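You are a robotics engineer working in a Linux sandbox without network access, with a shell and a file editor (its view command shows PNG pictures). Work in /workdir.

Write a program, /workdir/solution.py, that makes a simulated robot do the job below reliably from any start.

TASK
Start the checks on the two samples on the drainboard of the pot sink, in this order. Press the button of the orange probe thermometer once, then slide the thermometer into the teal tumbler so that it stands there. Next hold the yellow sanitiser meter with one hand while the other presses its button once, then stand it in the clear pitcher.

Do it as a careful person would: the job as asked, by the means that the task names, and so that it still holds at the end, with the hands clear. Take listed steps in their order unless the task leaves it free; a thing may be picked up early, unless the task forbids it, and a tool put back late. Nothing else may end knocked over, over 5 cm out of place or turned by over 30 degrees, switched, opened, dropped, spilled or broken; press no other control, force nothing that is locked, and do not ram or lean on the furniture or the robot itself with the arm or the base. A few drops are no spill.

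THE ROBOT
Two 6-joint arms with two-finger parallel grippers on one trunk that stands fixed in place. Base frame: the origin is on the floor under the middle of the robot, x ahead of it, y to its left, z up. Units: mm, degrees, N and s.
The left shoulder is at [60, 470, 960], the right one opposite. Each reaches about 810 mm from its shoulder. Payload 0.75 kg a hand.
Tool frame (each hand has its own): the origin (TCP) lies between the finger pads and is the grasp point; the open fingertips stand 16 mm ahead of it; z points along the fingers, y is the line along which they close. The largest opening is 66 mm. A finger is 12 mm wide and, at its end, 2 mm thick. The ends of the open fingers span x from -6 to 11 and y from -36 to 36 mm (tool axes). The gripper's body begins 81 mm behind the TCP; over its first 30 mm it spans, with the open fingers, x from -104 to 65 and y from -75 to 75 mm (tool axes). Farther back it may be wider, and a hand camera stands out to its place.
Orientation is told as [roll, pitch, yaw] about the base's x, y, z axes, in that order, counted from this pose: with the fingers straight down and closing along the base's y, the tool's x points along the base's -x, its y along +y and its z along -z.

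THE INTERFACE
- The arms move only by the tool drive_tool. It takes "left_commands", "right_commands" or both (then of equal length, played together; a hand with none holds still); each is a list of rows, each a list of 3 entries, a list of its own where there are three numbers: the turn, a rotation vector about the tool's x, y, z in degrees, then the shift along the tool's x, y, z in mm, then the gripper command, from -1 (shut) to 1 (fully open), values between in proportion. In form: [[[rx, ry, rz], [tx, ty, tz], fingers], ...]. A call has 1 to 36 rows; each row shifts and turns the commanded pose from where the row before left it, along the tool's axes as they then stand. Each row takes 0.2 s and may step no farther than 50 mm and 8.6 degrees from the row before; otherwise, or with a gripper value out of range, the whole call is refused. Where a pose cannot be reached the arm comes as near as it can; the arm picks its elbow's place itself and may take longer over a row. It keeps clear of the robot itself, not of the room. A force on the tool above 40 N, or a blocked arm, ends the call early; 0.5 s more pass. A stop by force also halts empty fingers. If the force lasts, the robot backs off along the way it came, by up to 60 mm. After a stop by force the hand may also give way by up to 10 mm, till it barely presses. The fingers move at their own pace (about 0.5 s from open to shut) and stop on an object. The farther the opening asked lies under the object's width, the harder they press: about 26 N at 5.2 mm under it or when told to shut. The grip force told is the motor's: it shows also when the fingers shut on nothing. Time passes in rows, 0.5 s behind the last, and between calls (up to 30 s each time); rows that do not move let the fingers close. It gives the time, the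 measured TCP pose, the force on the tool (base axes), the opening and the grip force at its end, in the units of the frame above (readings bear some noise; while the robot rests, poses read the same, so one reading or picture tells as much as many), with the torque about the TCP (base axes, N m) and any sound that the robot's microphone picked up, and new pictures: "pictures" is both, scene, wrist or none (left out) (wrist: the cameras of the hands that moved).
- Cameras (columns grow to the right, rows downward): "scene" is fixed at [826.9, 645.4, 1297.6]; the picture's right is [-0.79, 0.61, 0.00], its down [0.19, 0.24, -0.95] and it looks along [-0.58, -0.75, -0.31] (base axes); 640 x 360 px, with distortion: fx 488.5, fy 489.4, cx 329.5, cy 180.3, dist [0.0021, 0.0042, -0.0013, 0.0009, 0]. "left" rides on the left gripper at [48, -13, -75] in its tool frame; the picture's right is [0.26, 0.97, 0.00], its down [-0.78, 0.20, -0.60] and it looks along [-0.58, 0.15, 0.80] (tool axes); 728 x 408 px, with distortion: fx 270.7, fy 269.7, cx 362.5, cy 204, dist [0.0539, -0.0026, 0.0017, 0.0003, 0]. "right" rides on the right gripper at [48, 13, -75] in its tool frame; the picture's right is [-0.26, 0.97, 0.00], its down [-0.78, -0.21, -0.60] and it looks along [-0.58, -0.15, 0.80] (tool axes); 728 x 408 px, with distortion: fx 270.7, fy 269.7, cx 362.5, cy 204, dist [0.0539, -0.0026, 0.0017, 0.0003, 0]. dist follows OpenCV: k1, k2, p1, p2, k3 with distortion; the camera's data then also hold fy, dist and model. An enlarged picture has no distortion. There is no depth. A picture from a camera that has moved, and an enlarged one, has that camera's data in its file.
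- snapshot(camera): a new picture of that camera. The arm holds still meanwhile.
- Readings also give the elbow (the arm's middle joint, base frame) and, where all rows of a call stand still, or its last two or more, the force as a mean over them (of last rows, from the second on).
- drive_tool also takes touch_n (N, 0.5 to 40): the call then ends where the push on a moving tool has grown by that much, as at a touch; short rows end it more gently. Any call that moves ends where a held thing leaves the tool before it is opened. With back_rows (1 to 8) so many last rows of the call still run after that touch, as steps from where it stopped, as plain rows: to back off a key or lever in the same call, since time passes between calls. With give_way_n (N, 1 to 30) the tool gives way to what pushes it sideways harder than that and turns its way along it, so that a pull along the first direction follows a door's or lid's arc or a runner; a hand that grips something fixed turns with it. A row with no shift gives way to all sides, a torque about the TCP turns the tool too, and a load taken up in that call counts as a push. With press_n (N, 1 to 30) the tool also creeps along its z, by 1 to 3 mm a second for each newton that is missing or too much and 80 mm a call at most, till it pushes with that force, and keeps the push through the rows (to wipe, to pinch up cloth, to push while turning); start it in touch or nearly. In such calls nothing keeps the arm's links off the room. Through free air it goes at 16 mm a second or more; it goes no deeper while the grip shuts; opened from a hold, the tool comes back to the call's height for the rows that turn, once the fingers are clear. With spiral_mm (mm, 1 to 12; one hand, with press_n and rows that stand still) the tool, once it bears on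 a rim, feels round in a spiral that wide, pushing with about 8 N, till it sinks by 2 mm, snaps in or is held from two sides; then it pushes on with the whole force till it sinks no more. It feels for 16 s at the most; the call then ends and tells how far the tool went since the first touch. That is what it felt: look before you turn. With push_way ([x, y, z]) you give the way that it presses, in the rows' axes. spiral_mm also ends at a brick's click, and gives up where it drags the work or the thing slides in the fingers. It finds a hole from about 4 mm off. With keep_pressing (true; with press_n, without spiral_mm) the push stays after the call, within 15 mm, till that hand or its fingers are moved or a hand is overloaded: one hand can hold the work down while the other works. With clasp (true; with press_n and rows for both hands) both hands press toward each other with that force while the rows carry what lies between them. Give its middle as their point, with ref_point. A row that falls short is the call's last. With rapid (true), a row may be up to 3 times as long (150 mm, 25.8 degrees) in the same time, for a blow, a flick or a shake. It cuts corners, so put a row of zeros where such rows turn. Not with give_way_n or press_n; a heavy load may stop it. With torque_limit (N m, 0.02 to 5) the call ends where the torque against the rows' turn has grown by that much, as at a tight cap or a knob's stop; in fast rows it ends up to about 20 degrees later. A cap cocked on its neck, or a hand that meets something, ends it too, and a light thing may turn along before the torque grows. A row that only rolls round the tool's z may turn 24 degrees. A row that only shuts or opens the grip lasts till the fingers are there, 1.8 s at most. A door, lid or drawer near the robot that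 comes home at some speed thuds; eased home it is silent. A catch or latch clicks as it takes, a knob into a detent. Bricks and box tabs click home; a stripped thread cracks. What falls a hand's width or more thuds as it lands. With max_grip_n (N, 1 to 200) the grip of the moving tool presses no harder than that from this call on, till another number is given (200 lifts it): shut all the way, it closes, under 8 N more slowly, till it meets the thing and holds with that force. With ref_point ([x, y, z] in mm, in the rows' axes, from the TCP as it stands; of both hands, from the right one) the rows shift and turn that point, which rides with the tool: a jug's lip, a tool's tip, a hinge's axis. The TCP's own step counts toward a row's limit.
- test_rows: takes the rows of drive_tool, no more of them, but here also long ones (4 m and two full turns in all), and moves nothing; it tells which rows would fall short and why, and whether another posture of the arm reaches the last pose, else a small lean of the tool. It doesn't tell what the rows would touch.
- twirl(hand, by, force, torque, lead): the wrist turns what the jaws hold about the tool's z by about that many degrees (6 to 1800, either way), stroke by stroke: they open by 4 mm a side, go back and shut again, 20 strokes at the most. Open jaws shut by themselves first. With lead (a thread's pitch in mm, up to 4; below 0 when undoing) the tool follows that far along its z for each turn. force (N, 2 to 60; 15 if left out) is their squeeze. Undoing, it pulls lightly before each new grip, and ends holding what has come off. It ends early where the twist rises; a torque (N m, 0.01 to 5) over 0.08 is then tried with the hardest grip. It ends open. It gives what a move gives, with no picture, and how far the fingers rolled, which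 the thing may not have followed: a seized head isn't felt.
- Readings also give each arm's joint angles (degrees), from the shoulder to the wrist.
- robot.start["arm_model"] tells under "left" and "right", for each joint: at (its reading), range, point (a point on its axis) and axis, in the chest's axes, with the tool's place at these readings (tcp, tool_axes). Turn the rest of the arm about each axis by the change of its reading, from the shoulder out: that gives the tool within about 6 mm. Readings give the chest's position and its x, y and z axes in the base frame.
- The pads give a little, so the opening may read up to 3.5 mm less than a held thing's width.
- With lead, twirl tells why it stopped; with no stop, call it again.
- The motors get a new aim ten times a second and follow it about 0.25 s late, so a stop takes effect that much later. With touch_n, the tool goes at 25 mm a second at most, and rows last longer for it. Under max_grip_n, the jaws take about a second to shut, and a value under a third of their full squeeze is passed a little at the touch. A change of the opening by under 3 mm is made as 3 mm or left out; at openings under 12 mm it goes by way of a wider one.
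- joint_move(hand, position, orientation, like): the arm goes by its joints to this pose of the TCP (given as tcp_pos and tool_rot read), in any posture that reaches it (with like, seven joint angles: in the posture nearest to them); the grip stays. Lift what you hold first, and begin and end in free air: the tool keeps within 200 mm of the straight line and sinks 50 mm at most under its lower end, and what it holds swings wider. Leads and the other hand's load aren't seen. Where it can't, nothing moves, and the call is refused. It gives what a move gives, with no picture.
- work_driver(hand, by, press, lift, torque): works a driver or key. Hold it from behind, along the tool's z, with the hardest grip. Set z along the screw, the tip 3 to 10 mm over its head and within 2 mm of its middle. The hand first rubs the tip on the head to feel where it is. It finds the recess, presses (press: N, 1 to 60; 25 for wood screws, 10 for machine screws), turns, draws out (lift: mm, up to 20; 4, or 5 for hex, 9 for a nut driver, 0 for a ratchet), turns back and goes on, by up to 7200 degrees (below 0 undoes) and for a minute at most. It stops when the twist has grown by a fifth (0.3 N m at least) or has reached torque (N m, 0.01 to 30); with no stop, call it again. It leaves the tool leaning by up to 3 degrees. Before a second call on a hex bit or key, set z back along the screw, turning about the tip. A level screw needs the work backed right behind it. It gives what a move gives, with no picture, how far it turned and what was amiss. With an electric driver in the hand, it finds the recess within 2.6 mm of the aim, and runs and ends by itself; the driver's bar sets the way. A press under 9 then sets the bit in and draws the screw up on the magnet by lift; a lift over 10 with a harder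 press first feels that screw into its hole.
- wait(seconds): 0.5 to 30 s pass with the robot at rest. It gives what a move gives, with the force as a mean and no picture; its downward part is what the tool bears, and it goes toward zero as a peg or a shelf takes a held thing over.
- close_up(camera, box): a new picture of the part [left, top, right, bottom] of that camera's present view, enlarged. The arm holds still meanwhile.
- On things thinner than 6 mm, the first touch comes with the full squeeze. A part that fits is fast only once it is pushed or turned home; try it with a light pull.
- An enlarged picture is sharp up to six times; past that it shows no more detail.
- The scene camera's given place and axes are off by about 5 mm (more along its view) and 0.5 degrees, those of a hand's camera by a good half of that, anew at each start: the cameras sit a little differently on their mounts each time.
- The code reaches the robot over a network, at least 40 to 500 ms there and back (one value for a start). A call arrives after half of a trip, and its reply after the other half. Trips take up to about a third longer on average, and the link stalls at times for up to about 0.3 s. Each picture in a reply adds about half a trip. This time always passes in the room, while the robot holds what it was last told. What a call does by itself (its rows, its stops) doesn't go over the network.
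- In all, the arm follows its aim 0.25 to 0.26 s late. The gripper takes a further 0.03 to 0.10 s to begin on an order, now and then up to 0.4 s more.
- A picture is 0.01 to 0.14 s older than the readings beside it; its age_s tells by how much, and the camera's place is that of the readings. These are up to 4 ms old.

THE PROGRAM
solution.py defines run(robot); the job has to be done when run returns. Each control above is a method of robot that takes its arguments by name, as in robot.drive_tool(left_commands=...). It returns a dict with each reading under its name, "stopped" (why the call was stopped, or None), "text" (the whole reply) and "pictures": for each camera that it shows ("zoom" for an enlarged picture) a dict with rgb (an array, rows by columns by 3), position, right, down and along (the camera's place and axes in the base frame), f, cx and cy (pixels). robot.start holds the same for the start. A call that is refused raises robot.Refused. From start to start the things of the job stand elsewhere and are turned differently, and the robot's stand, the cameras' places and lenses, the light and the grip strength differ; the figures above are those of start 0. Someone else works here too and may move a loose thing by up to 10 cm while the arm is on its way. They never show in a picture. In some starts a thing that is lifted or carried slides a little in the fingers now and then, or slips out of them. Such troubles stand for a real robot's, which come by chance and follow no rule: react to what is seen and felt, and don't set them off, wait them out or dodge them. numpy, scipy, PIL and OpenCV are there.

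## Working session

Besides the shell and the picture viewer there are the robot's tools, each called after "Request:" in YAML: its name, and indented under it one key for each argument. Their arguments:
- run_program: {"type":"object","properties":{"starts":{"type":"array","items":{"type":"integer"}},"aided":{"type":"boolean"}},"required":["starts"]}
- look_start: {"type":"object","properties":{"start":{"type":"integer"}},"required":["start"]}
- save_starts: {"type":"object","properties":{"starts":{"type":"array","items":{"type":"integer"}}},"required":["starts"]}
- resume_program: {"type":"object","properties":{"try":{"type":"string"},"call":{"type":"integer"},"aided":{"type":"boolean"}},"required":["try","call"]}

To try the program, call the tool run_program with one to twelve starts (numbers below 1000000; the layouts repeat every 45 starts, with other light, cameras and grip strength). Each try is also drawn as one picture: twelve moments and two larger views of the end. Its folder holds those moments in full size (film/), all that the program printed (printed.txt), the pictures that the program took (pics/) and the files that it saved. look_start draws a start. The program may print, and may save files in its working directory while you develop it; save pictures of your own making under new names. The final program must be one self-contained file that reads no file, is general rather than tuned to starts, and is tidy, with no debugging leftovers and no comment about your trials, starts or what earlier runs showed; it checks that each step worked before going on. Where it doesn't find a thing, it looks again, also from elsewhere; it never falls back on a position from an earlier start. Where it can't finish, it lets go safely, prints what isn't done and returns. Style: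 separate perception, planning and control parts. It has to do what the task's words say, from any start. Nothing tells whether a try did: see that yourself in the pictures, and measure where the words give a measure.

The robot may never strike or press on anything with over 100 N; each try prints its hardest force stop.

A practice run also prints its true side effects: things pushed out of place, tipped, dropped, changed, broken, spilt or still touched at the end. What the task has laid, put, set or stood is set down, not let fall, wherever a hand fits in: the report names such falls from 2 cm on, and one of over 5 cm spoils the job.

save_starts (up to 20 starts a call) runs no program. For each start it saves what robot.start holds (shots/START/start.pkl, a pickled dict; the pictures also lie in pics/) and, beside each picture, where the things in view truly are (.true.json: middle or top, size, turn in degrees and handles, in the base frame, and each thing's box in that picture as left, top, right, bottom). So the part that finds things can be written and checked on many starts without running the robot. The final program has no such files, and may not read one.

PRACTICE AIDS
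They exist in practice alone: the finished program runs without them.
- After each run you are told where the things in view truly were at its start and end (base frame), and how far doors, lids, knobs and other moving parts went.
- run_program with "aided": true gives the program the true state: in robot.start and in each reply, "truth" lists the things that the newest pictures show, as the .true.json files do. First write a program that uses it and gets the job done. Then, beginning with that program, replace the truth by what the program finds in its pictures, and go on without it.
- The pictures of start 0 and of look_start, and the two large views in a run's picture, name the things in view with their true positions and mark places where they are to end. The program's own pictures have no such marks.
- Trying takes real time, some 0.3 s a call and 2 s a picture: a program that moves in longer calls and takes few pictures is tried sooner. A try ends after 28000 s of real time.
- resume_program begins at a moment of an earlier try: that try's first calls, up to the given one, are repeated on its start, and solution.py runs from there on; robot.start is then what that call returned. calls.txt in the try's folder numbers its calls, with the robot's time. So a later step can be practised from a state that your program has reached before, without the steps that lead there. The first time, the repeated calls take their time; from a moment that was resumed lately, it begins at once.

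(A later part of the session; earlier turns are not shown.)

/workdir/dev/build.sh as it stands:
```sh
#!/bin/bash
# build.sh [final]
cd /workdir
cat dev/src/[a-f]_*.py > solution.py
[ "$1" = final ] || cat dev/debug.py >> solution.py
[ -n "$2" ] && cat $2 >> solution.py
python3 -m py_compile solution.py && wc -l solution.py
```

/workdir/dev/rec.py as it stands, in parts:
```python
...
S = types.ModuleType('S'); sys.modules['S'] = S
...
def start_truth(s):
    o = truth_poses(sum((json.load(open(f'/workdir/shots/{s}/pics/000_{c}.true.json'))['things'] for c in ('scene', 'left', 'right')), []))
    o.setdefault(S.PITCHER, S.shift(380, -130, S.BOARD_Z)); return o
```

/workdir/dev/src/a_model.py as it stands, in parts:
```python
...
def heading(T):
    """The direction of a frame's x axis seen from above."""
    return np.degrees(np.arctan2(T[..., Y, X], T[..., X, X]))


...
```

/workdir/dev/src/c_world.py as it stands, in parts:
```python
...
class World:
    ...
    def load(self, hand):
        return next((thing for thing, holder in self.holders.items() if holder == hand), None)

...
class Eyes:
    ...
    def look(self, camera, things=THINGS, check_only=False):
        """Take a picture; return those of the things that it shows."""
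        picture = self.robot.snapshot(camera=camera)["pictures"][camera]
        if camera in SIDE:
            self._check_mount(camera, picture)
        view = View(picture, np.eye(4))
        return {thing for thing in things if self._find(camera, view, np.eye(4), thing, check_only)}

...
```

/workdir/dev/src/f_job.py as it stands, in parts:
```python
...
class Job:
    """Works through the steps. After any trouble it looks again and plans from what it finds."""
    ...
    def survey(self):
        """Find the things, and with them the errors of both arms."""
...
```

```bash
cd /workdir; cat dev/src/e_ctl.py dev/src/f_job.py
```

```text
# ======================================================================================
# Control
# ======================================================================================

class Arms:
    """Moves the arms along joint paths. Their joints are soft: each sags a little and trails its
    aim by a dead band, which is taken up whenever the joint changes its direction."""

    DEAD_BAND = np.array([0.3, 0.8, 0.45, 0.3, 0.3, 0.3])
    SAG = np.array([0, 0.45, 0, 0, 0.2, 0])
    ROWS_PER_CALL = 36

    def __init__(self, robot, world):
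        self.robot, self.world = robot, world
        self.aims = {hand: world.readings[hand] - self.SAG for hand in SIDE}
        self.fingers = dict.fromkeys(SIDE, 1.0)
        self.clicks = 0

    def _lag(self, hand):
        return self.aims[hand] + self.SAG - self.world.readings[hand]

    def _drive(self, hand, aims):
        """Send one row for each set of joint angles."""
        for first in range(0, len(aims), self.ROWS_PER_CALL):
            batch = aims[first:first + self.ROWS_PER_CALL]
            poses = tool_pose(hand, np.r_[[self.aims[hand]], batch])
            steps = [offset(a, b).tolist() for a, b in zip(poses, poses[1:])]
            rows = [[step[3:], step[:3], self.fingers[hand]] for step in steps]
            reply = self.robot.drive_tool(**{f"{hand}_commands": rows})
            self.world.note(reply)
            self.aims[hand] = batch[-1]
            self.clicks += "click" in str(reply.get("heard"))
            stop = reply["stopped"] or next((key for key in reply if "out of reach" in key), None)
            if stop:
                self.aims[hand] = self.world.readings[hand] - self.SAG
                raise Trouble(f"the {hand} arm stopped: {stop}")

    def follow(self, hand, path, pace=1.0, eased=False):
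        """Pass through these joint angles; at a pace of 1 a row is 25 mm or 5 degrees long."""
        q, aim, lag, aims = self.world.angles(hand), self.aims[hand], self._lag(hand), []
        for goal in path:
            way = np.sign(goal - q) * (abs(goal - q) > 0.1)
            slack = way * (self.DEAD_BAND - way * lag).clip(0, 2.5 * self.DEAD_BAND)
            poses = tool_pose(hand, np.linspace(q, goal, 11))
            speeds = (length(np.diff(place(poses), axis=0)).max() * 10 / 25, abs(goal - q).max() / 6,
                      max(length(offset(a, b)[3:]) for a, b in zip(poses, poses[1:])) * 10 / 5)
            share = np.linspace(0, 1, int(max(speeds) / pace * (1.4 if eased else 1)) + 2)[1:]
            share -= eased * 0.6 * np.sin(2 * np.pi * share) / (2 * np.pi)
            aims.extend(aim + slack + np.outer(share, goal - q))
            q, aim, lag = goal, aims[-1], lag + slack
        self._drive(hand, np.array(aims))

    def glide(self, hand, *tools, pace=0.5):
        """Move the tool along straight lines through these poses."""
        path, start = [], self.world.tool(hand)
        for tool in tools:
            step = offset(start, tool)
            for share in np.linspace(0, 1, int(max(length(step[:3]) / 20, length(step[3:]) / 6)) + 2)[1:]:
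                path.append(self.world.solve(hand, nudge(start, step * share)))
            start = tool
        jumps = abs(np.diff(np.r_[[self.world.angles(hand)], path], axis=0))
        if not (jumps < 35).all():
            raise Trouble(f"the {hand} arm can't follow its line")
        self.follow(hand, path, pace)

    def miss(self, hand, tool, point=FINGERTIP):
        """How far a point of the tool's frame is from where the pose would have it."""
        return length(place(tool, point) - place(self.world.tool(hand), point))

    def settle(self, hand, tool, within=2.0, point=FINGERTIP):
        """Go to a pose nearby and correct what the joints leave undone."""
        for _ in range(4):
            if self.miss(hand, tool, point) < within and length(offset(self.world.tool(hand), tool)[3:]) < 2:
                return
            self.glide(hand, tool)
        if self.miss(hand, tool, point) > within + 4:
            raise Trouble(f"the {hand} hand does not get to its place")

    def open_to(self, hand, opening):
        """Set the fingers; with an opening of zero they shut with their full force."""
        fingers = 2 * opening / MAX_OPENING - 1
        if fingers != self.fingers[hand]:
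            self.fingers[hand] = fingers
            self._drive(hand, np.array([self.aims[hand]] * 2))

    def push(self, hand, contact, direction):
        """Push a button in small steps until it clicks and come off it; say whether it did."""
        clicks = self.clicks
        try:
            for depth in np.arange(-5, 10, 2.0):
                self.glide(hand, pose(origin=depth * direction) @ contact)
                if self.clicks > clicks:
                    break
            self.glide(hand, pose(origin=-(OVER_KEY + 5) * direction) @ contact)
        except Trouble as trouble:
            print(trouble)
        return self.clicks > clicks


# ======================================================================================
# The job
# ======================================================================================

class Job:
    """Works through the steps. After any trouble it looks again and plans from what it finds."""

    TRIES = 12
    GRIP_WIDTHS = (30.0, 45.0)

    def __init__(self, robot):
        self.world = World(robot.start)
        self.eyes, self.arms = Eyes(robot, self.world), Arms(robot, self.world)
        self.planner = Planner(self.world)
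        self.pressed, self.exits = set(), {}

    # --- Moving about ---

    def travel(self, hand, tool):
        goal = self.world.solve(hand, tool)
        if not np.isfinite(goal).all():
            raise Trouble(f"out of the {hand} arm's reach")
        path = plan_travel(self.world, hand, goal)
        self.arms.follow(hand, path, pace=0.7 if self.world.load(hand) else 1.0, eased=True)

    def back_out(self, hand):
        """Leave the way that the hand came in by."""
        if hand in self.exits:
            self.arms.glide(hand, *self.exits.pop(hand))

    def park(self, hand):
        self.back_out(hand)
        if self.arms.miss(hand, home(hand)) > 60:
            self.travel(hand, home(hand))
        self.arms.open_to(hand, MAX_OPENING)

    # --- Looking ---

    def survey(self):
        """Find the things, and with them the errors of both arms."""
        world = self.world
        for hand in SIDE:
            if world.tool(hand)[Z, 3] < 1140:
                self.arms.follow(hand, [world.angles(hand) + RISE])
        self.eyes.look("scene")
        world.mark_board()
        for hand in SIDE:
            self.park(hand)
        self.locate()
        for thing in THINGS:
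            self.eyes.magnify(thing)
        for hand in SIDE:
            self.eyes.look(hand)

    def locate(self):
        """Check where the things are; look for missing ones from other places."""
        world = self.world
        self.eyes.look("scene", check_only=True)
        for tool, hand in product(range(4), SIDE):
            if len(world.anchors) == len(THINGS):
                break
            if not world.load(hand):
                self.park(OTHER[hand])
                self.travel(hand, lookouts(hand)[tool])
                self.eyes.look(hand)
                self.eyes.look("scene", check_only=True)
        for thing in THINGS:
            if thing not in world.anchors:
                raise Trouble(f"the {thing.name} is nowhere to be seen")
        world.mark_board()

    def watch(self, hand, thing):
        """Look at a thing with the hand that is about to touch it."""
        expected = self.world.pose(thing)
        if thing not in self.eyes.look(hand, [thing]):
            self.planner.shun(hand)
            raise Trouble(f"the {hand} hand does not see the {thing.name}")
        step = offset(expected, self.world.pose(thing))
        if length(step[:3]) > 20 or length(step[3:]) > 15:
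            raise Trouble(f"the {thing.name} is not where it was")

    def check_hold(self, thing):
        """Make sure that a hand still holds the instrument, and see how."""
        hand = self.world.holders[thing]
        if not self.GRIP_WIDTHS[0] < self.world.openings[hand] < self.GRIP_WIDTHS[1]:
            raise Trouble(f"the {hand} hand does not hold the {thing.name}")
        self.world.put(thing, self.world.pose(thing), self.world.HELD_SPREAD, hand)
        if thing not in self.eyes.look(hand, [thing]):
            raise Trouble(f"the {thing.name} is not seen in the {hand} hand")

    # --- Handling ---

    def come_to(self, thing, contacts):
        """Bring a hand to just short of its contact, steering by its own camera."""
        world, arms = self.world, self.arms
        _, hand, way = self.planner.choose(thing, contacts)
        if hand is None:
            raise Trouble(f"no hand gets at the {thing.name}")
        if not world.load(OTHER[hand]):
            self.park(OTHER[hand])
        self.back_out(hand)
        arms.open_to(hand, contacts.opening)
        self.travel(hand, world.pose(thing) @ way[0])
        self.watch(hand, thing)
        arms.settle(hand, world.pose(thing) @ way[0], within=8)
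        self.exits[hand] = [world.pose(thing) @ way[0]]
        arms.settle(hand, world.pose(thing) @ way[1], within=4)
        self.watch(hand, thing)
        self.exits[hand] = world.pose(thing) @ way[1::-1]
        return hand, way[2]

    def hold_up(self, thing, contacts):
        self.travel(self.world.holders[thing], self.planner.meeting(thing, contacts) @ self.world.grasp(thing))
        self.check_hold(thing)

    def grip(self, thing, contacts):
        world, arms = self.world, self.arms
        hand, grasp = self.come_to(thing, contacts)
        T = world.pose(thing)
        arms.settle(hand, T @ grasp @ shift(z=-CLOSE), within=3)
        arms.settle(hand, T @ grasp, within=2.5)
        arms.open_to(hand, 0)
        if not self.GRIP_WIDTHS[0] < world.openings[hand] < self.GRIP_WIDTHS[1]:
            self.planner.shun(hand)
            raise Trouble(f"the {hand} hand's grip on the {thing.name} is bad")
        world.put(thing, T, world.HELD_SPREAD, hand)
        return hand

    def pick_up(self, thing, prospects):
        hand = self.grip(thing, self.planner.picks(prospects))
        self.back_out(hand)
        self.check_hold(thing)

    def hand_over(self, thing, prospects):
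        world, giver = self.world, self.world.holders[thing]
        takes = self.planner.takes(thing, prospects)
        self.park(OTHER[giver])
        self.hold_up(thing, takes)
        taker = self.grip(thing, takes)
        del self.exits[taker]
        self.exits[giver] = [world.tool(giver) @ shift(z=-WITHDRAW)]
        self.arms.open_to(giver, GRASP_OPENING)
        self.back_out(giver)
        self.check_hold(thing)

    # --- The steps ---

    def press(self, thing, vessel):
        """Press the button. The meter is held for it, from behind; so is a thermometer whose
        button no hand gets at."""
        world, contacts = self.world, presses()
        if thing is METER or world.holders[thing] or self.planner.choose(thing, contacts)[1] is None:
            prospects = self.planner.prospects(thing, vessel)
            if not world.holders[thing]:
                self.pick_up(thing, self.planner.passed_on(prospects))
            if not from_behind(world.grasp(thing)):
                self.hand_over(thing, prospects)
            self.arms.open_to(OTHER[world.holders[thing]], 0)
            if self.planner.choose(thing, contacts)[0] > 1.5:
                self.park(OTHER[world.holders[thing]])
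                self.hold_up(thing, contacts)
        hand, contact = self.come_to(thing, contacts)
        T = world.pose(thing)
        self.arms.settle(hand, T @ shift(z=OVER_KEY) @ contact)
        if self.arms.push(hand, T @ contact, -T[:3, Z]):
            self.pressed.add(thing)
        self.back_out(hand)
        if thing not in self.pressed:
            raise Trouble(f"the {thing.name}'s button did not click")

    def stand(self, thing, vessel):
        """Get a grasp that suits the vessel and stand the instrument in it."""
        world, planner = self.world, self.planner
        prospects = planner.prospects(thing, vessel)
        if not world.holders[thing]:
            self.pick_up(thing, prospects)
        for _ in range(2):
            hand = world.holders[thing]
            other_way = HANDOVER_COST + (planner.GRASP_COSTS + prospects[OTHER[hand]]).min()
            if planner.insertion(thing, vessel, hand, world.grasp(thing))[0] > other_way:
                self.hand_over(thing, prospects)
        self.insert(thing, vessel)

    def insert(self, thing, vessel):
        world, arms, hand = self.world, self.arms, self.world.holders[thing]
        self.park(OTHER[hand])
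        cost, poses = self.planner.insertion(thing, vessel, hand, world.grasp(thing))
        if not np.isfinite(cost):
            raise Trouble(f"no way into the {vessel.name}")

        def tool(index):
            return world.pose(vessel) @ poses[index] @ world.grasp(thing)

        def tip():
            return place(inverse(world.grasp(thing)), (thing.tip_x, 0, 0))

        self.travel(hand, shift(z=10) @ tool(0))
        for _ in range(4):
            self.check_hold(thing)
            seen = self.eyes.look("scene", [vessel, thing]) | self.eyes.look(hand, [vessel])
            if vessel not in seen:
                self.planner.shun(hand)
                raise Trouble(f"the {vessel.name} is not seen")
            miss = arms.miss(hand, tool(0), tip())
            if miss > 45:
                raise Trouble(f"the {thing.name} is not over the {vessel.name}")
            arms.settle(hand, tool(0), within=4, point=tip())
            if miss < 16:
                break
        self.exits[hand] = [tool(0)]
        for index in (2, 3, 4):
            arms.glide(hand, *(tool(i) for i in range(len(self.exits[hand]), index + 1)))
            self.exits[hand] = [tool(i) for i in range(index, -1, -1)]
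            if index == 2:
                self.check_hold(thing)
        arms.settle(hand, tool(4), within=4, point=tip())
        self.exits[hand] = [world.tool(hand) @ shift(z=-WITHDRAW)]
        arms.open_to(hand, GRASP_OPENING)
        world.put(thing, world.pose(thing), world.STANDING_SPREAD)
        world.standing.add(thing)
        self.back_out(hand)
        self.eyes.look(hand, [thing])
        self.park(hand)

    def stands_in(self, thing, vessel):
        world = self.world
        if thing not in world.standing:
            return False
        T = inverse(world.pose(vessel)) @ world.pose(thing)
        tip = place(T, (thing.tip_x, 0, 0))
        return T[Z, X] > 0.75 and length(tip[:2]) < vessel.radius + 10 and tip[Z] < 30

    def recover(self):
        """Free the empty hands and bring all of them clear."""
        world = self.world
        for hand in SIDE:
            thing = world.load(hand)
            if thing and not self.GRIP_WIDTHS[0] < world.openings[hand] < self.GRIP_WIDTHS[1]:
                world.drop(thing)
            if not world.load(hand) and world.openings[hand] > 5:
                self.arms.open_to(hand, GRASP_OPENING)
            self.back_out(hand)
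        for hand in SIDE:
            if not world.load(hand):
                self.park(hand)

    def start_check(self, thing, vessel):
        """Press an instrument's button and stand it in its vessel; say whether both are done."""
        for attempt in range(self.TRIES):
            try:
                if attempt:
                    self.recover()
                self.locate()
                if thing not in self.pressed:
                    self.press(thing, vessel)
                if not self.stands_in(thing, vessel):
                    self.stand(thing, vessel)
                self.locate()
                if self.stands_in(thing, vessel):
                    return True
            except Trouble as trouble:
                print(trouble)
        return False


def run(robot):
    job = Job(robot)
    job.survey()
    for thing, vessel in ((THERMOMETER, TUMBLER), (METER, PITCHER)):
        if not job.start_check(thing, vessel):
            print("not done", thing.name)
            return
```

```bash
cd /workdir; cat dev/debug.py dev/rec.py dev/show.py dev/log.sh dev/moves.py; echo ------; cat dev/t27.py dev/t29.py dev/t23.py dev/t13.py; cat shots/0/*scene*.true.json | head -120; ls shots/0
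```

```text
# ---- development logging (never part of the final program) ----
import pickle as _pk, time as _tm, traceback as _tb, os as _os
np.set_printoptions(precision=1, suppress=True, linewidth=200)
_LOG = open("dev.txt", "w"); _REC = []; _TRUE = {}; _ST = {"clock": 0, "n": 0}
def _p(*a): print(f"[{_ST['n']} {_ST['clock']:.0f}]", *a, file=_LOG, flush=True)
def _truth(ts):
    T = {t['name']: t for t in ts}
    for th, n, k in ((THERMOMETER, 'probe thermometer', 57.5), (METER, 'sanitiser meter', 61.5)):
        if n in T and n + ' on key' in T:
            c, key = np.array(T[n]['centre'], float), np.array(T[n + ' on key']['centre'], float)
            _TRUE[th] = ('key', key, c, _ST['n'])
    if 'tumbler' in T: _TRUE[TUMBLER] = ('v', np.array(T['tumbler']['centre'][:2]), 0, _ST['n'])
    if 'pitcher' in T:
        y = T['pitcher']['yaw']; _TRUE[PITCHER] = ('v', place(shift(*T['pitcher']['centre']) @ turn(Z, y), (-32, 0, 0))[:2], y, _ST['n'])
class _Robot:
    def __init__(s, r): s.r = r; s.start = r.start; _truth(r.start.get('truth', []))
    def __getattr__(s, name):
        def call(**kw):
            o = getattr(s.r, name)(**kw); _ST['n'] += 1; _ST['clock'] = o.get('clock', _ST['clock'])
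            if o.get('pictures'): _truth(o.get('truth') or []); _ST['pic'] = o['pictures']; _ST['truth'] = o.get('truth')
            if name == 'drive_tool':
                h = 'left' if 'left_commands' in kw else 'right'; q = np.delete(o[h + '_joint angles'], 2)
                _p('  drive', h[0], len(kw[h + '_commands']), np.array(o[h + '_tcp_pos']), 'q', q.round().astype(int), 'F', round(float(length(np.array(o[h + '_force'])))), 'w', o[h + '_gripper_width'], o.get('heard') or '', o['stopped'] or '', [k for k in o if 'reach' in k] or '')
            return o
        return call
def _wrap(cls, name, show=None):
    f = getattr(cls, name)
    def g(self, *a, **k):
        args = [getattr(x, 'name', x) for x in a if isinstance(x, (str, Instrument, Vessel))]
        if not show: _p(name, *args)
        try: r = f(self, *a, **k)
        except Trouble as e:
            if not getattr(e, 'shown', 0): _p('TROUBLE', e); e.shown = 1
            raise
        if show: show(self, r, *a, **k)
        return r
    setattr(cls, name, g)
for _n in ('survey', 'locate', 'travel', 'park', 'pick_up', 'hand_over', 'press', 'stand', 'insert', 'recover', 'hold_up'): _wrap(Job, _n)
def _desc(G):
    bk = from_behind(G); G = turn(X, 180 * bk) @ G; z = G[:3, 2]; tip = place(G, FINGERTIP)
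    return f"tip{tip} b{np.degrees(np.arctan2(-z[0], -z[2])):.0f} s{np.degrees(np.arcsin(G[2, 1])):.0f} w{np.degrees(np.arcsin(G[0, 1])):.0f} {'A' if G[0, 0] > 0 else 'B'}{'k' if bk else ''}"
_wrap(Planner, 'choose', lambda s, r, *a: _p('  choose', r[1], f'{r[0]:.1f}', _desc(r[2][2]) if r[1] else ''))
_wrap(Arms, 'settle', lambda s, r, h, T, within=2, point=FINGERTIP: _p('  settled', f'{s.miss(h, T, point):.1f}', offset(T, s.world.tool(h))))
_wrap(Arms, 'push', lambda s, r, *a: _p('  pushed', r))
_wrap(Arms, 'glide', lambda *a, **k: 0)
_wrap(Job, 'start_check', lambda s, r, th, v: _p('  RESULT', th.name, r))
_obs = World.observe
def _observe(s, cam, th, si, check_only=False):
    d = offset(s.pose(th), si.pose); r = _obs(s, cam, th, si, check_only); _ST['obs'] += f" (q{si.quality:.2f} d{d.round().astype(int)} {'ok' if r else 'NO'})"; return r
World.observe = _observe
_fnd = Eyes._find
def _find(s, cam, view, aim, th, *a, **k):
    w = s.world; _ST['obs'] = ''; before = _pk.dumps({k: v for k, v in w.__dict__.items() if k not in ('anchors', 'holders', 'standing')} | {'anchors': {t.name: T for t, T in w.anchors.items()}, 'holders': {t.name: T for t, T in w.holders.items()}, 'standing': [t.name for t in w.standing]})
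    r = _fnd(s, cam, view, aim, th, *a, **k); e = ''
    _REC.append(dict(n=_ST['n'], cam=cam, aim=aim, thing=th.name, world=before, pic=next(iter(_ST['pic'].values())), truth=_ST['truth'], found=r))
    if th in _TRUE and th in w.anchors and _TRUE[th][3] == _ST['n']:
        t = _TRUE[th]; T = w.pose(th)
        e = f"err {place(T, (35, 0, 18)) - t[1]} {place(T, (-57.5 if th is THERMOMETER else -61.5, 0, 0)) - t[2]}" if t[0] == 'key' else f"err {place(T)[:2] - t[1]}"
        if th is PITCHER: e += f" yaw {t[2]}"
    if th is PITCHER and r: y = w.handle_yaws(); e += f" handle {HANDLE_YAWS[w.handle_scores.argmax()]} ({w.handle_scores.max():.0f}) n{len(y)}"
    if w.holders.get(th): e += ' held ' + _desc(w.grasp(th))
    _p('  see', cam, th.name, r, _ST['obs'], e); return r
Eyes._find = _find
_DRV = []; _drv = Arms._drive
def _drive(s, hand, aims, *a, **k):
    w = s.world; e = dict(hand=hand, aim0=s.aims[hand].copy(), q0=w.readings[hand].copy(), aims=np.array(aims), load=bool(w.load(hand)), ok=False); _DRV.append(e)
    try: r = _drv(s, hand, aims, *a, **k); e['ok'] = True; return r
    finally: e['q1'] = w.readings[hand].copy(); e['n'] = _ST['n']
Arms._drive = _drive
_run = run
def run(robot):
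    t0 = _tm.process_time()
    try: _run(_Robot(robot))
    except Exception: _p(_tb.format_exc()); raise
    finally: _pk.dump(_REC, open('rec.pkl', 'wb')); _pk.dump(_DRV, open('drv.pkl', 'wb')); _p('cpu', round(_tm.process_time() - t0))
"""helpers: load the current sources as module S, and recorded worlds"""
import glob, pickle, types, sys, numpy as np
np.set_printoptions(precision=1, suppress=True, linewidth=200)
S = types.ModuleType('S'); sys.modules['S'] = S
exec(compile(''.join(open(f).read() for f in sorted(glob.glob('/workdir/dev/src/[a-f]_*.py'))), 'S', 'exec'), S.__dict__)
BY = {t.name: t for t in S.THINGS}
def recs(run): return pickle.load(open(f'/workdir/runs/{run}/rec.pkl', 'rb'))
def world(r):
    d = pickle.loads(r['world']); w = S.World.__new__(S.World)
    d['anchors'] = {BY[k]: v for k, v in d['anchors'].items()}; d['holders'] = {BY[k]: v for k, v in d['holders'].items()}
    d['standing'] = {BY[k] for k in d['standing']}
    w.__dict__.update(d); return w
import json
def start(s): return pickle.load(open(f'/workdir/shots/{s}/start.pkl', 'rb'))
def truth_poses(ts):
    T = {t['name']: t for t in ts}; o = {}
    for th, n, k in ((S.THERMOMETER, 'probe thermometer', 57.5), (S.METER, 'sanitiser meter', 61.5)):
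        if n in T and n + ' on key' in T:
            d = np.subtract(T[n + ' on key']['centre'], T[n]['centre']); o[th] = S.shift(*T[n]['centre']) @ S.turn(2, np.degrees(np.arctan2(d[1], d[0]))) @ S.shift(k)
    if 'tumbler' in T: o[S.TUMBLER] = S.shift(*T['tumbler']['centre'][:2], S.BOARD_Z)
    if 'pitcher' in T: o[S.PITCHER] = S.shift(*T['pitcher']['centre'][:2], S.BOARD_Z) @ S.turn(2, T['pitcher']['yaw']) @ S.shift(-32)
    return o
def start_truth(s):
    o = truth_poses(sum((json.load(open(f'/workdir/shots/{s}/pics/000_{c}.true.json'))['things'] for c in ('scene', 'left', 'right')), []))
    o.setdefault(S.PITCHER, S.shift(380, -130, S.BOARD_Z)); return o
"""show.py RUN N... : recorded pictures with the model's outline (after the fit) -> dev/m.png"""
from rec import *
import cv2
run, ns = sys.argv[1], [int(a) for a in sys.argv[2:]]
R = recs(run); ims = []
for n in ns:
    rs = [r for r in R if r['n'] == n]; r = rs[-1]; i = R.index(r)
    w = world(r); v = S.View(r['pic'], w.camera(r['cam']) @ r['aim']); im = r['pic']['rgb'].copy()
    for th in w.anchors:
        for sh in th.shapes:
            P = S.carry(w.pose(th), sh.points)
            if v.depth(P).min() > 5: cv2.polylines(im, [cv2.convexHull(v.pixels(P).clip(-3000, 3000).astype(np.int32))], True, (0, 255, 0), 1)
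    cv2.putText(im, f"{n} {r['cam']} {r['found']}", (5, 20), 0, 0.6, (0, 0, 255), 2)
    ims.append(cv2.resize(im, (728, 408)))
while len(ims) % 2: ims.append(np.zeros_like(ims[0]))
cv2.imwrite('/workdir/dev/m.png', np.vstack([np.hstack(ims[i:i + 2]) for i in range(0, len(ims), 2)])[..., ::-1])
#!/bin/bash
# log.sh RUN FROMCALL TOCALL
awk -v a=$2 -v b=$3 '{n=substr($1,2)+0} n>=a && n<=b' /workdir/runs/$1/dev.txt | grep -v "see scene\|\] park\|\] travel\|\] locate" | cut -c1-${4:-170}
"""moves.py RUNPREFIX: when did vessels truly move (aided runs)"""
from rec import *
import os
for d in sorted(glob.glob(f'/workdir/runs/{sys.argv[1]}*'), key=lambda d: (len(d), d)):
    last, out = {}, []
    for r in recs(os.path.basename(d)):
        for t in r['truth'] or []:
            if t['name'] in ('tumbler', 'pitcher'):
                c = np.r_[t['centre'][:2], t['yaw']]
                if t['name'] in last and abs((c - last[t['name']][0] + 180) % 360 - 180).max() > 1.5: out.append(f"{t['name']} {last[t['name']][1]}..{r['n']} {(c - last[t['name']][0]).astype(int)}")
                last[t['name']] = c, r['n']
    if out: print(os.path.basename(d), '; '.join(out))
------
from t26 import *
import os, time
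BOARD_WIDTH, RIM_RADIUS, RIM_Z = 600., 20., 922.
def falls(view, points, across):
    """lightness fall across a line, per point"""
    pixels = view.pixels(points); normal = view.pixels(points + across) - pixels
    normal *= (np.maximum(1.5, 3 * length(normal)) / (length(normal) + 1e-6))[..., None]
    return (view.sample(view.lightness, pixels - normal) - view.sample(view.lightness, pixels + normal)), view.shows(pixels) & (view.depth(points) > 50)
def line(view, T, radius, span=280):
    """T: frames with x along the line, y outward"""
    points = carry(T, np.outer(np.linspace(-span, span, 40), (1, 0, 0)))
    across = np.cross(points - place(view.pose), T[..., None, :3, X]); across /= length(across)[..., None]
    across *= np.sign((across * T[..., None, :3, Y]).sum(-1))[..., None]
    f, ok = falls(view, points + radius * across, across)
    return (np.tanh(f / 0.15) * ok).mean(-1)
def views_of(s):
    run = [d for d in sorted(glob.glob(f'/workdir/runs/01[02]_start{s}'))]
    if run:
        R = recs(os.path.basename(run[0])); n = [r['n'] for r in R if r['cam'] == 'right'][0]; w = world([r for r in R if r['n'] > n][0])
        pics = {c: [r['pic'] for r in R if r['cam'] == c and r['n'] in (n - 1, n, n + 1)][0] for c in ('scene', 'left', 'right')}
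        vs = [S.View(p, w.camera(c)) for c, p in pics.items()]
        for v, c in zip(vs[1:], ('left', 'right')):
            for h in S.finger_hulls(66): v.hide_hull(carry(w.tool(c), h))
        return vs, {t: w.pose(t) for t in w.anchors}
    p = start(s)['pictures']['scene']; return [S.View(p, S.given_pose(p))], start_truth(s)
def foot(P):
    return np.concatenate([carry(T, S.ring(t.coloured[0][0], 0, count=8) if isinstance(t, S.Vessel) else [(t.tip_x, 0, 0), (60, 19, 0), (60, -19, 0)]) for t, T in P.items()])
if __name__ == '__main__':
    F, L = [], []
    for s in range(35):
        vs, P = views_of(s); fp = foot(P); yaw = 45 if s == 3 else 0; R = turn(Z, yaw); loc = carry(S.inverse(R), fp); c = loc.mean(0)
        a = np.arange(loc[:, 0].min() - 250, loc[:, 0].min() + 60, 2.); b = np.arange(loc[:, 1].max() - 60, loc[:, 1].max() + 250, 2.)
        Tf = lambda z, d=0: R @ shift(a + d, c[1], z) @ turn(Z, 90); Tl = lambda z, d=0: R @ shift(c[0] + 80, b + d, z)
        fo = sum(line(v, Tf(RIM_Z), RIM_RADIUS) for v in vs); lo = sum(line(v, Tl(RIM_Z), RIM_RADIUS) for v in vs); se = sum(abs(line(v, Tl(893, -600), 0, 200)) for v in vs)
        i, j, k = fo.argmax(), lo.argmax(), se.argmax()
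        print(s, len(vs), f'front {a[i]:.0f} ({fo[i]:.2f}) gap {loc[:,0].min() - a[i]:.0f} | left {b[j]:.0f} ({lo[j]:.2f}) sink {b[k]:.0f} ({se[k]:.2f}) gap {b[k] - loc[:,1].max():.0f} {loc[:,1].min() - b[k] + 600:.0f}', [f"{a[line(v, Tf(RIM_Z), RIM_RADIUS).argmax()]:.0f}" for v in vs])
from t27 import *
def pitcher_views(s):
    R = recs(os.path.basename(glob.glob(f'/workdir/runs/01[02]_start{s}')[0])); out = []
    for i, r in enumerate(R):
        if r['thing'] == 'pitcher' and r['found'] and r['n'] <= 12 and r['n'] > 6:
            w = world(R[i + 1]); v = S.View(r['pic'], w.camera(r['cam']) @ r['aim'])
            if r['cam'] != 'scene':
                for h in S.finger_hulls(66): v.hide_hull(carry(w.tool(r['cam']), h))
            out.append((r['cam'], v, w.pose(S.PITCHER)))
    return out, S.heading(start_truth(s)[S.PITCHER])
if __name__ == '__main__':
    rows = []
    for s in map(int, sys.argv[1:]):
        vs, yaw = pitcher_views(s); ims = []
        for cam, v, T in vs[-3:]:
            c = v.pixels(place(T, (0, 0, 85))); h = 135 * v.scale(place(T, (0, 0, 85))); k = 260 / h
            A = np.array([[k, 0, 260 - k * c[0]], [0, k, 200 - k * c[1]]]); im = cv2.warpAffine(v.rgb, A, (520, 400), flags=cv2.INTER_CUBIC)
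            for P in (carry(T @ turn(Z, yaw), S.HANDLE), carry(T, S.ring(64, 167)), carry(T, S.ring(51, 4))):
                for p in v.pixels(P): cv2.circle(im, tuple((A @ np.r_[p, 1]).astype(int).tolist()), 2, (255, 0, 0), -1)
            cv2.putText(im, f'{s} {cam} {yaw:.0f}', (5, 20), 0, 0.6, (0, 0, 255)); ims.append(im)
        rows.append(np.hstack(ims + [0 * im] * (3 - len(ims))))
    cv2.imwrite('m.png', np.vstack(rows)[..., ::-1])
from rec import *
C = S.presses(); tilt = np.sqrt(C.costs['left']) * 40
for holder in ('right',):
    hand = S.OTHER[holder]; gr = np.r_[S.finger_balls(0), S.body_balls(hand)]; hold = np.r_[S.finger_balls(37), S.body_balls(holder)]
    P = S.carry(C.ways, gr[:, :3])
    for flip in (0, 180):
        for along in (10, 28, 44):
            for t in (-50, -40, -30, 20, 30, 40, 50):
                G = S.grasp_poses(np.array(along), np.array(t), np.array(flip)); H = S.placed(G, hold)
                low = (H[14:, 2] - H[14:, 3]).min() + 11
                g = S.ball_gaps(P, H) - gr[:, 3]; room = g.min((1, 2)); body = (S.ball_gaps(P[..., 14:, :], H[14:]) - gr[14:, 3]).min((1, 2))
                if low > 0: print('A' if flip == 0 else 'B', along, t, f'low {low:.0f}', *[f"| t{k}: {room[abs(tilt - k) < 1].max():4.0f} body {body[abs(tilt - k) < 1][room[abs(tilt - k) < 1].argmax()]:3.0f}" for k in (15, 30, 43, 55)])
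import sys; sys.path.insert(0,'dev')
from t11 import *
exec(open('dev/src/c_world.py').read()+open('dev/src/d_plan.py').read())
def true_world(s):
    d=pickle.load(open(f'shots/{s}/start.pkl','rb')); TR=start_truth(s); w=World(d)
    if PITCHER not in TR: TR[PITCHER]=shift(380,-130,BOARD_Z)
    for th in THINGS: w.put_on_board(th,TR[th])
    w.handle_scores=-100.*(abs((HANDLE_YAWS-heading(TR[PITCHER])+180)%360-180)>7)
    for h in SIDE: w.readings[h]=joint_angles(h,home(h))
    w.mark_board(); return w
def desc(c,h,way):
    if h is None: return 'NONE'
    G=way[2]; bk=from_behind(G); G=turn(X,180*bk)@G; z=G[:3,2]; tip=place(G,FINGERTIP)
    return f"{h[0]}{c:.1f} g{tip[0]:.0f} b{np.degrees(np.arctan2(-z[0],-z[2])):.0f} s{np.degrees(np.arcsin(G[2,1])):.0f}{'A' if G[0,0]>0 else 'B'}{'k' if bk else ''}"
def grab(w,th,h,way):
    T=w.pose(th); w.readings[h]=w.solve(h,T@way[2]); w.openings[h]=38; w.put(th,T,w.HELD_SPREAD,h); o=OTHER[h]; w.readings[o]=joint_angles(o,home(o)); w.openings[o]=66
def meet(w,P,th,C):
    h=w.holders[th]; T=P.meeting(th,C); w.readings[h]=w.solve(h,T@w.grasp(th)); return P.choose(th,C)
if __name__=='__main__':
  for s in map(int,sys.argv[1:]):
    w=true_world(s); P=Planner(w); t0=time.time(); c,h,way=P.choose(THERMOMETER,presses()); out=f"{s}: press "+(f"{h[0]}{c:.1f} t{np.degrees(np.arccos(-way[2][2,2])):.0f}" if h else 'NONE')
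    for th,v in ((THERMOMETER,TUMBLER),(METER,PITCHER)):
      try:
        V=P.prospects(th,v); r=P.choose(th,P.picks(P.passed_on(V) if th is METER else V)); out+=' | '+desc(*r)
        if r[1] is None: raise Trouble('')
        grab(w,th,*r[1:])
        if th is METER:
            r=meet(w,P,th,P.takes(th,V)); out+=' > '+desc(*r); grab(w,th,*r[1:]); r=meet(w,P,th,presses()); out+=f' P{r[0]:.1f}'
        for k in range(3):
            h=w.holders[th]; c=P.insertion(th,v,h,w.grasp(th))[0]
            if c<HANDOVER_COST+(P.GRASP_COSTS+V[OTHER[h]]).min(): out+=f' ins {c:.1f}'; break
            r=meet(w,P,th,P.takes(th,V)); out+=' > '+desc(*r); grab(w,th,*r[1:])
      except Trouble as e: out+=' FAIL '+str(e)
      w.put(THERMOMETER,w.pose(TUMBLER)@shift(0,0,4+175)@turn(Y,-90),w.LOOSE_SPREAD)
    print(out,f'({time.time()-t0:.0f}s)',flush=True)
pics
start.pklcat: 'shots/0/*scene*.true.json': No such file or directory
```

View /workdir/start0/pics/000_scene.png

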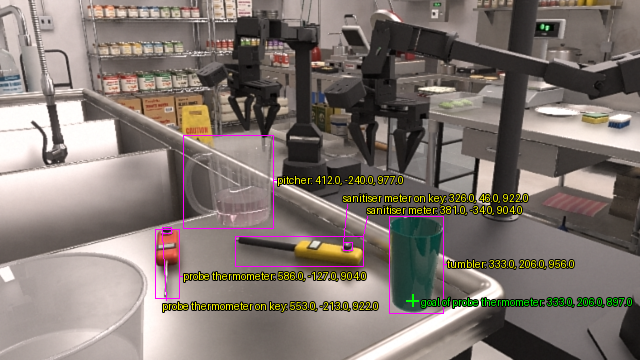

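```bash
cd /workdir/dev; python3 -c "
import json
d=json.load(open('/workdir/shots/0/pics/000_scene.true.json')); print(d.keys())
for t in d['things']: print(t)
"; cat t26.py | head -30; cat > t30.py <<'E'
from rec import *
for s in range(35):
    P = start_truth(s); f = lambda T: f"{T[0,3]:4.0f} {T[1,3]:4.0f} {S.heading(T):4.0f}"
    print(s, '| th', f(P[S.THERMOMETER]), '| tu', f(P[S.TUMBLER])[:9], '| me', f(P[S.METER]), '| pi', f(P[S.PITCHER]))
E
python3 t30.py
```

```text
dict_keys(['time_s', 'things'])
{'name': 'probe thermometer on key', 'centre': [553.0, -213.0, 922.0], 'moves': 'slides', 'axis': [0.0, 0.0, -1.0], 'now': -0.0, 'shut_open': [0.0, 4.0], 'box': [162, 227, 171, 233]}
{'name': 'probe thermometer', 'centre': [586.0, -127.0, 904.0], 'size': [38.0, 235.0, 22.0], 'yaw': 159.0, 'tilt': 0, 'foot_top_z': [893.0, 915.0], 'box': [155, 229, 179, 298]}
{'name': 'teal cup', 'top': [333.0, 206.0, 897.0], 'size': [39.0, 39.0], 'yaw': 26.0}
{'name': 'sanitiser meter', 'centre': [381.0, -34.0, 904.0], 'size': [38.0, 243.0, 22.0], 'yaw': 35.0, 'tilt': 0, 'foot_top_z': [893.0, 915.0], 'box': [235, 236, 363, 266]}
{'name': 'sanitiser meter on key', 'centre': [326.0, 46.0, 922.0], 'moves': 'slides', 'axis': [0.0, 0.0, -1.0], 'now': -0.0, 'shut_open': [0.0, 4.0], 'box': [343, 242, 352, 250]}
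{'name': 'pitcher', 'centre': [412.0, -240.0, 977.0], 'size': [192.0, 128.0, 167.0], 'yaw': 0.0, 'tilt': 0, 'foot_top_z': [893.0, 1060.0], 'box': [183, 135, 273, 228]}
{'name': 'tumbler', 'centre': [333.0, 206.0, 956.0], 'size': [76.0, 76.0, 125.0], 'yaw': 26.0, 'tilt': 0, 'foot_top_z': [893.0, 1018.0], 'box': [389, 216, 443, 313]}
from top2 import *
X, Y, Z, length, turn, shift, carry, place, grid = S.X, S.Y, S.Z, S.length, S.turn, S.shift, S.carry, S.place, S.grid
def top_all(ss, z=922, draw=None):
    ims = []
    for s in ss:
        p = start(s)['pictures']['scene']; v = S.View(p, S.given_pose(p)); mm = 4.2; im = top(v, z, (120, 950), (-650, 600), mm)
        if draw: draw(s, im, lambda P: np.c_[(600 - P[:, 1]) / mm, (950 - P[:, 0]) / mm].astype(np.int32))
        cv2.putText(im, f"{s}", (5, 14), 0, 0.5, (255, 255, 0)); ims.append(im)
    while len(ims) % 6: ims.append(0 * im)
    cv2.imwrite('/workdir/dev/m.png', np.vstack([np.hstack(ims[i:i + 6]) for i in range(0, len(ims), 6)])[..., ::-1])
if __name__ == '__main__': top_all(range(35))
0 | th  565 -181 -111 | tu  333  206 | me  346   17  125 | pi  380 -240    0
1 | th  529  218  115 | tu  392  332 | me  421   38  -92 | pi  418 -120    9
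2 | th  609 -198    4 | tu  441   94 | me  484   -9   23 | pi  380 -322    0
3 | th  646  194   67 | tu  478  251 | me  438   22  -42 | pi  609 -138   34
4 | th  551  110   96 | tu  471  249 | me  324   -7 -127 | pi  380 -143    0
5 | th  636  160   29 | tu  514  294 | me  384  136 -106 | pi  557 -161  -20
6 | th  500  196  116 | tu  379  321 | me  328   66 -121 | pi  339  -80    0
7 | th  559   90   96 | tu  367  190 | me  474   36   73 | pi  380 -221    0
8 | th  510   71 -110 | tu  412  333 | me  426   25  -77 | pi  380 -115    0
9 | th  561 -104  -25 | tu  446  103 | me  338 -120  -90 | pi  347 -304  -21
10 | th  566   89   79 | tu  471  233 | me  433  -20  -90 | pi  506 -224   -8
11 | th  529   73  122 | tu  366  226 | me  399   63  103 | pi  380 -225    0
12 | th  545   86  -52 | tu  338  231 | me  366   82   87 | pi  333 -180    0
13 | th  559  -52  -59 | tu  429  228 | me  400  -53  -92 | pi  431 -207  180
14 | th  579  -86  108 | tu  472  140 | me  354   42   74 | pi  391 -307  148
15 | th  572  165   84 | tu  308  120 | me  380   12  -90 | pi  380 -148    0
16 | th  469  132  103 | tu  457  277 | me  360   57  -91 | pi  438 -194  169
17 | th  461  267   89 | tu  370  276 | me  380   56  -90 | pi  344 -182   67
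18 | th  673  214   46 | tu  356  272 | me  460  130  -90 | pi  391  -20  -85
19 | th  560  101   67 | tu  484  248 | me  430  -10  -90 | pi  445 -166    2
20 | th  607  205   77 | tu  443  279 | me  399   30  -90 | pi  385 -188   18
21 | th  583 -127 -106 | tu  423  146 | me  435 -124 -114 | pi  380 -329    0
22 | th  508  126  -86 | tu  395  276 | me  430    0  -90 | pi  547 -117  -14
23 | th  532  -69 -125 | tu  308  125 | me  380   -8  -90 | pi  400 -152 -176
24 | th  510 -126 -176 | tu  430  239 | me  470   21   -5 | pi  380 -245    0
25 | th  489  145  171 | tu  463  239 | me  383   30  -90 | pi  383 -130    0
26 | th  546  279   77 | tu  424  343 | me  431   80  -90 | pi  380 -130    0
27 | th  601 -118  -44 | tu  422  134 | me  380 -194  -90 | pi  380 -354    0
28 | th  545   98 -176 | tu  522  211 | me  426  -12  165 | pi  524 -177  -20
29 | th  500   51 -116 | tu  353  149 | me  322  -82 -123 | pi  380 -223    0
30 | th  536  -42  -96 | tu  390  184 | me  300  -90  -86 | pi  380 -254    0
31 | th  642  112   90 | tu  511  241 | me  326   71 -106 | pi  337 -131   -2
32 | th  481   23 -150 | tu  432  335 | me  380   50  -90 | pi  391 -134  176
33 | th  581   78   80 | tu  316  221 | me  418  111   94 | pi  371 -183  -57
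34 | th  612  113   72 | tu  330  261 | me  457   22  -11 | pi  380 -142    0
```

```bash
cd /workdir/dev; cp -r src src_v1; cat t28.py | head -40; cat top2.py; cat x2.py | head -20; cat ../runs/013_start4/printed.txt | tail -5
```

```text
from t27 import *
rs, zs = (10, 13, 16, 19, 22), (908, 914, 920, 926, 932); tot = np.zeros((5, 5)); dl = []
for s in (2, 7, 9, 10, 12, 14, 15, 16, 11, 13):
    R = recs(os.path.basename(glob.glob(f'/workdir/runs/01[02]_start{s}')[0])); seen = {r['n']: r for r in R if r['n'] > 13 and np.allclose(r['aim'], np.eye(4))}
    sc = [r for r in seen.values() if r['cam'] == 'scene'][:3]; vs = []
    for r in sc + [r for r in seen.values() if r['cam'] != 'scene']:
        w = world(r); v = S.View(r['pic'], w.camera(r['cam'])); vs.append(v)
        if r['cam'] != 'scene':
            for h in S.finger_hulls(w.openings[r['cam']]): v.hide_hull(carry(w.tool(r['cam']), h))
    a = np.arange(230, 390, 1.); b = np.arange(170, 460, 1.)
    se = sum(abs(line(v, shift(560, b - 600, 893), 0, 200)) for v in vs); d = np.zeros((5, 5))
    for i, r in enumerate(rs):
        for j, z in enumerate(zs):
            fo = sum(line(v, shift(a, 0, z) @ turn(Z, 90), r) for v in vs); lo = sum(line(v, shift(560, b, z), r) for v in vs)
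            tot[i, j] += fo.max() + lo.max(); d[i, j] = b[lo.argmax()] - b[se.argmax()] + 600
    dl.append(d)
print(tot); print(np.median(dl, 0)); print(np.std(dl, 0))
from rec import *
import cv2, json
def start(s): return pickle.load(open(f'/workdir/shots/{s}/start.pkl', 'rb'))
def top(v, z, x=(150, 950), y=(-650, 550), mm=2.5):
    xs, ys = np.meshgrid(np.arange(x[1], x[0], -mm), np.arange(y[1], y[0], -mm), indexing='ij')
    P = np.stack([xs, ys, np.full_like(xs, z)], -1); px = v.pixels(P).astype(np.float32); px[v.depth(P) < 50] = -1
    return cv2.remap(v.rgb, px, None, cv2.INTER_LINEAR)
if __name__ == '__main__':
    ims = []
    for s in sys.argv[2:]:
        st = start(s); p = st['pictures']['scene']; v = S.View(p, S.given_pose(p)); im = top(v, float(sys.argv[1]))
        for x in range(200, 950, 100): cv2.line(im, (0, int((950 - x) / 2.5)), (12, int((950 - x) / 2.5)), (255, 255, 0)); cv2.putText(im, str(x), (14, int((950 - x) / 2.5) + 4), 0, 0.35, (255, 255, 0))
        for y in range(-600, 550, 100): cv2.line(im, (int((550 - y) / 2.5), 308), (int((550 - y) / 2.5), 320), (255, 255, 0)); cv2.putText(im, str(y), (int((550 - y) / 2.5) - 12, 304), 0, 0.35, (255, 255, 0))
        cv2.putText(im, f"{s} {np.array(p['position']).round()}", (60, 14), 0, 0.45, (255, 0, 0)); ims.append(im)
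    cv2.imwrite('/workdir/dev/m.png', np.vstack([np.hstack(ims[i:i + 3]) for i in range(0, len(ims), 3)])[..., ::-1])

def run(robot):
    o = robot.snapshot(camera='left')
    o = robot.close_up(camera='left', box=[250, 60, 480, 220])
    o = robot.close_up(camera='scene', box=[150, 180, 400, 330])
```

```bash
cd /workdir/dev; cat > x3.py <<'E'


def _run(robot):
    job = Job(robot)
    job.survey()
    job.eyes.look("scene")
E
./build.sh debug dev/x3.py
```

```text
1674 solution.py
```

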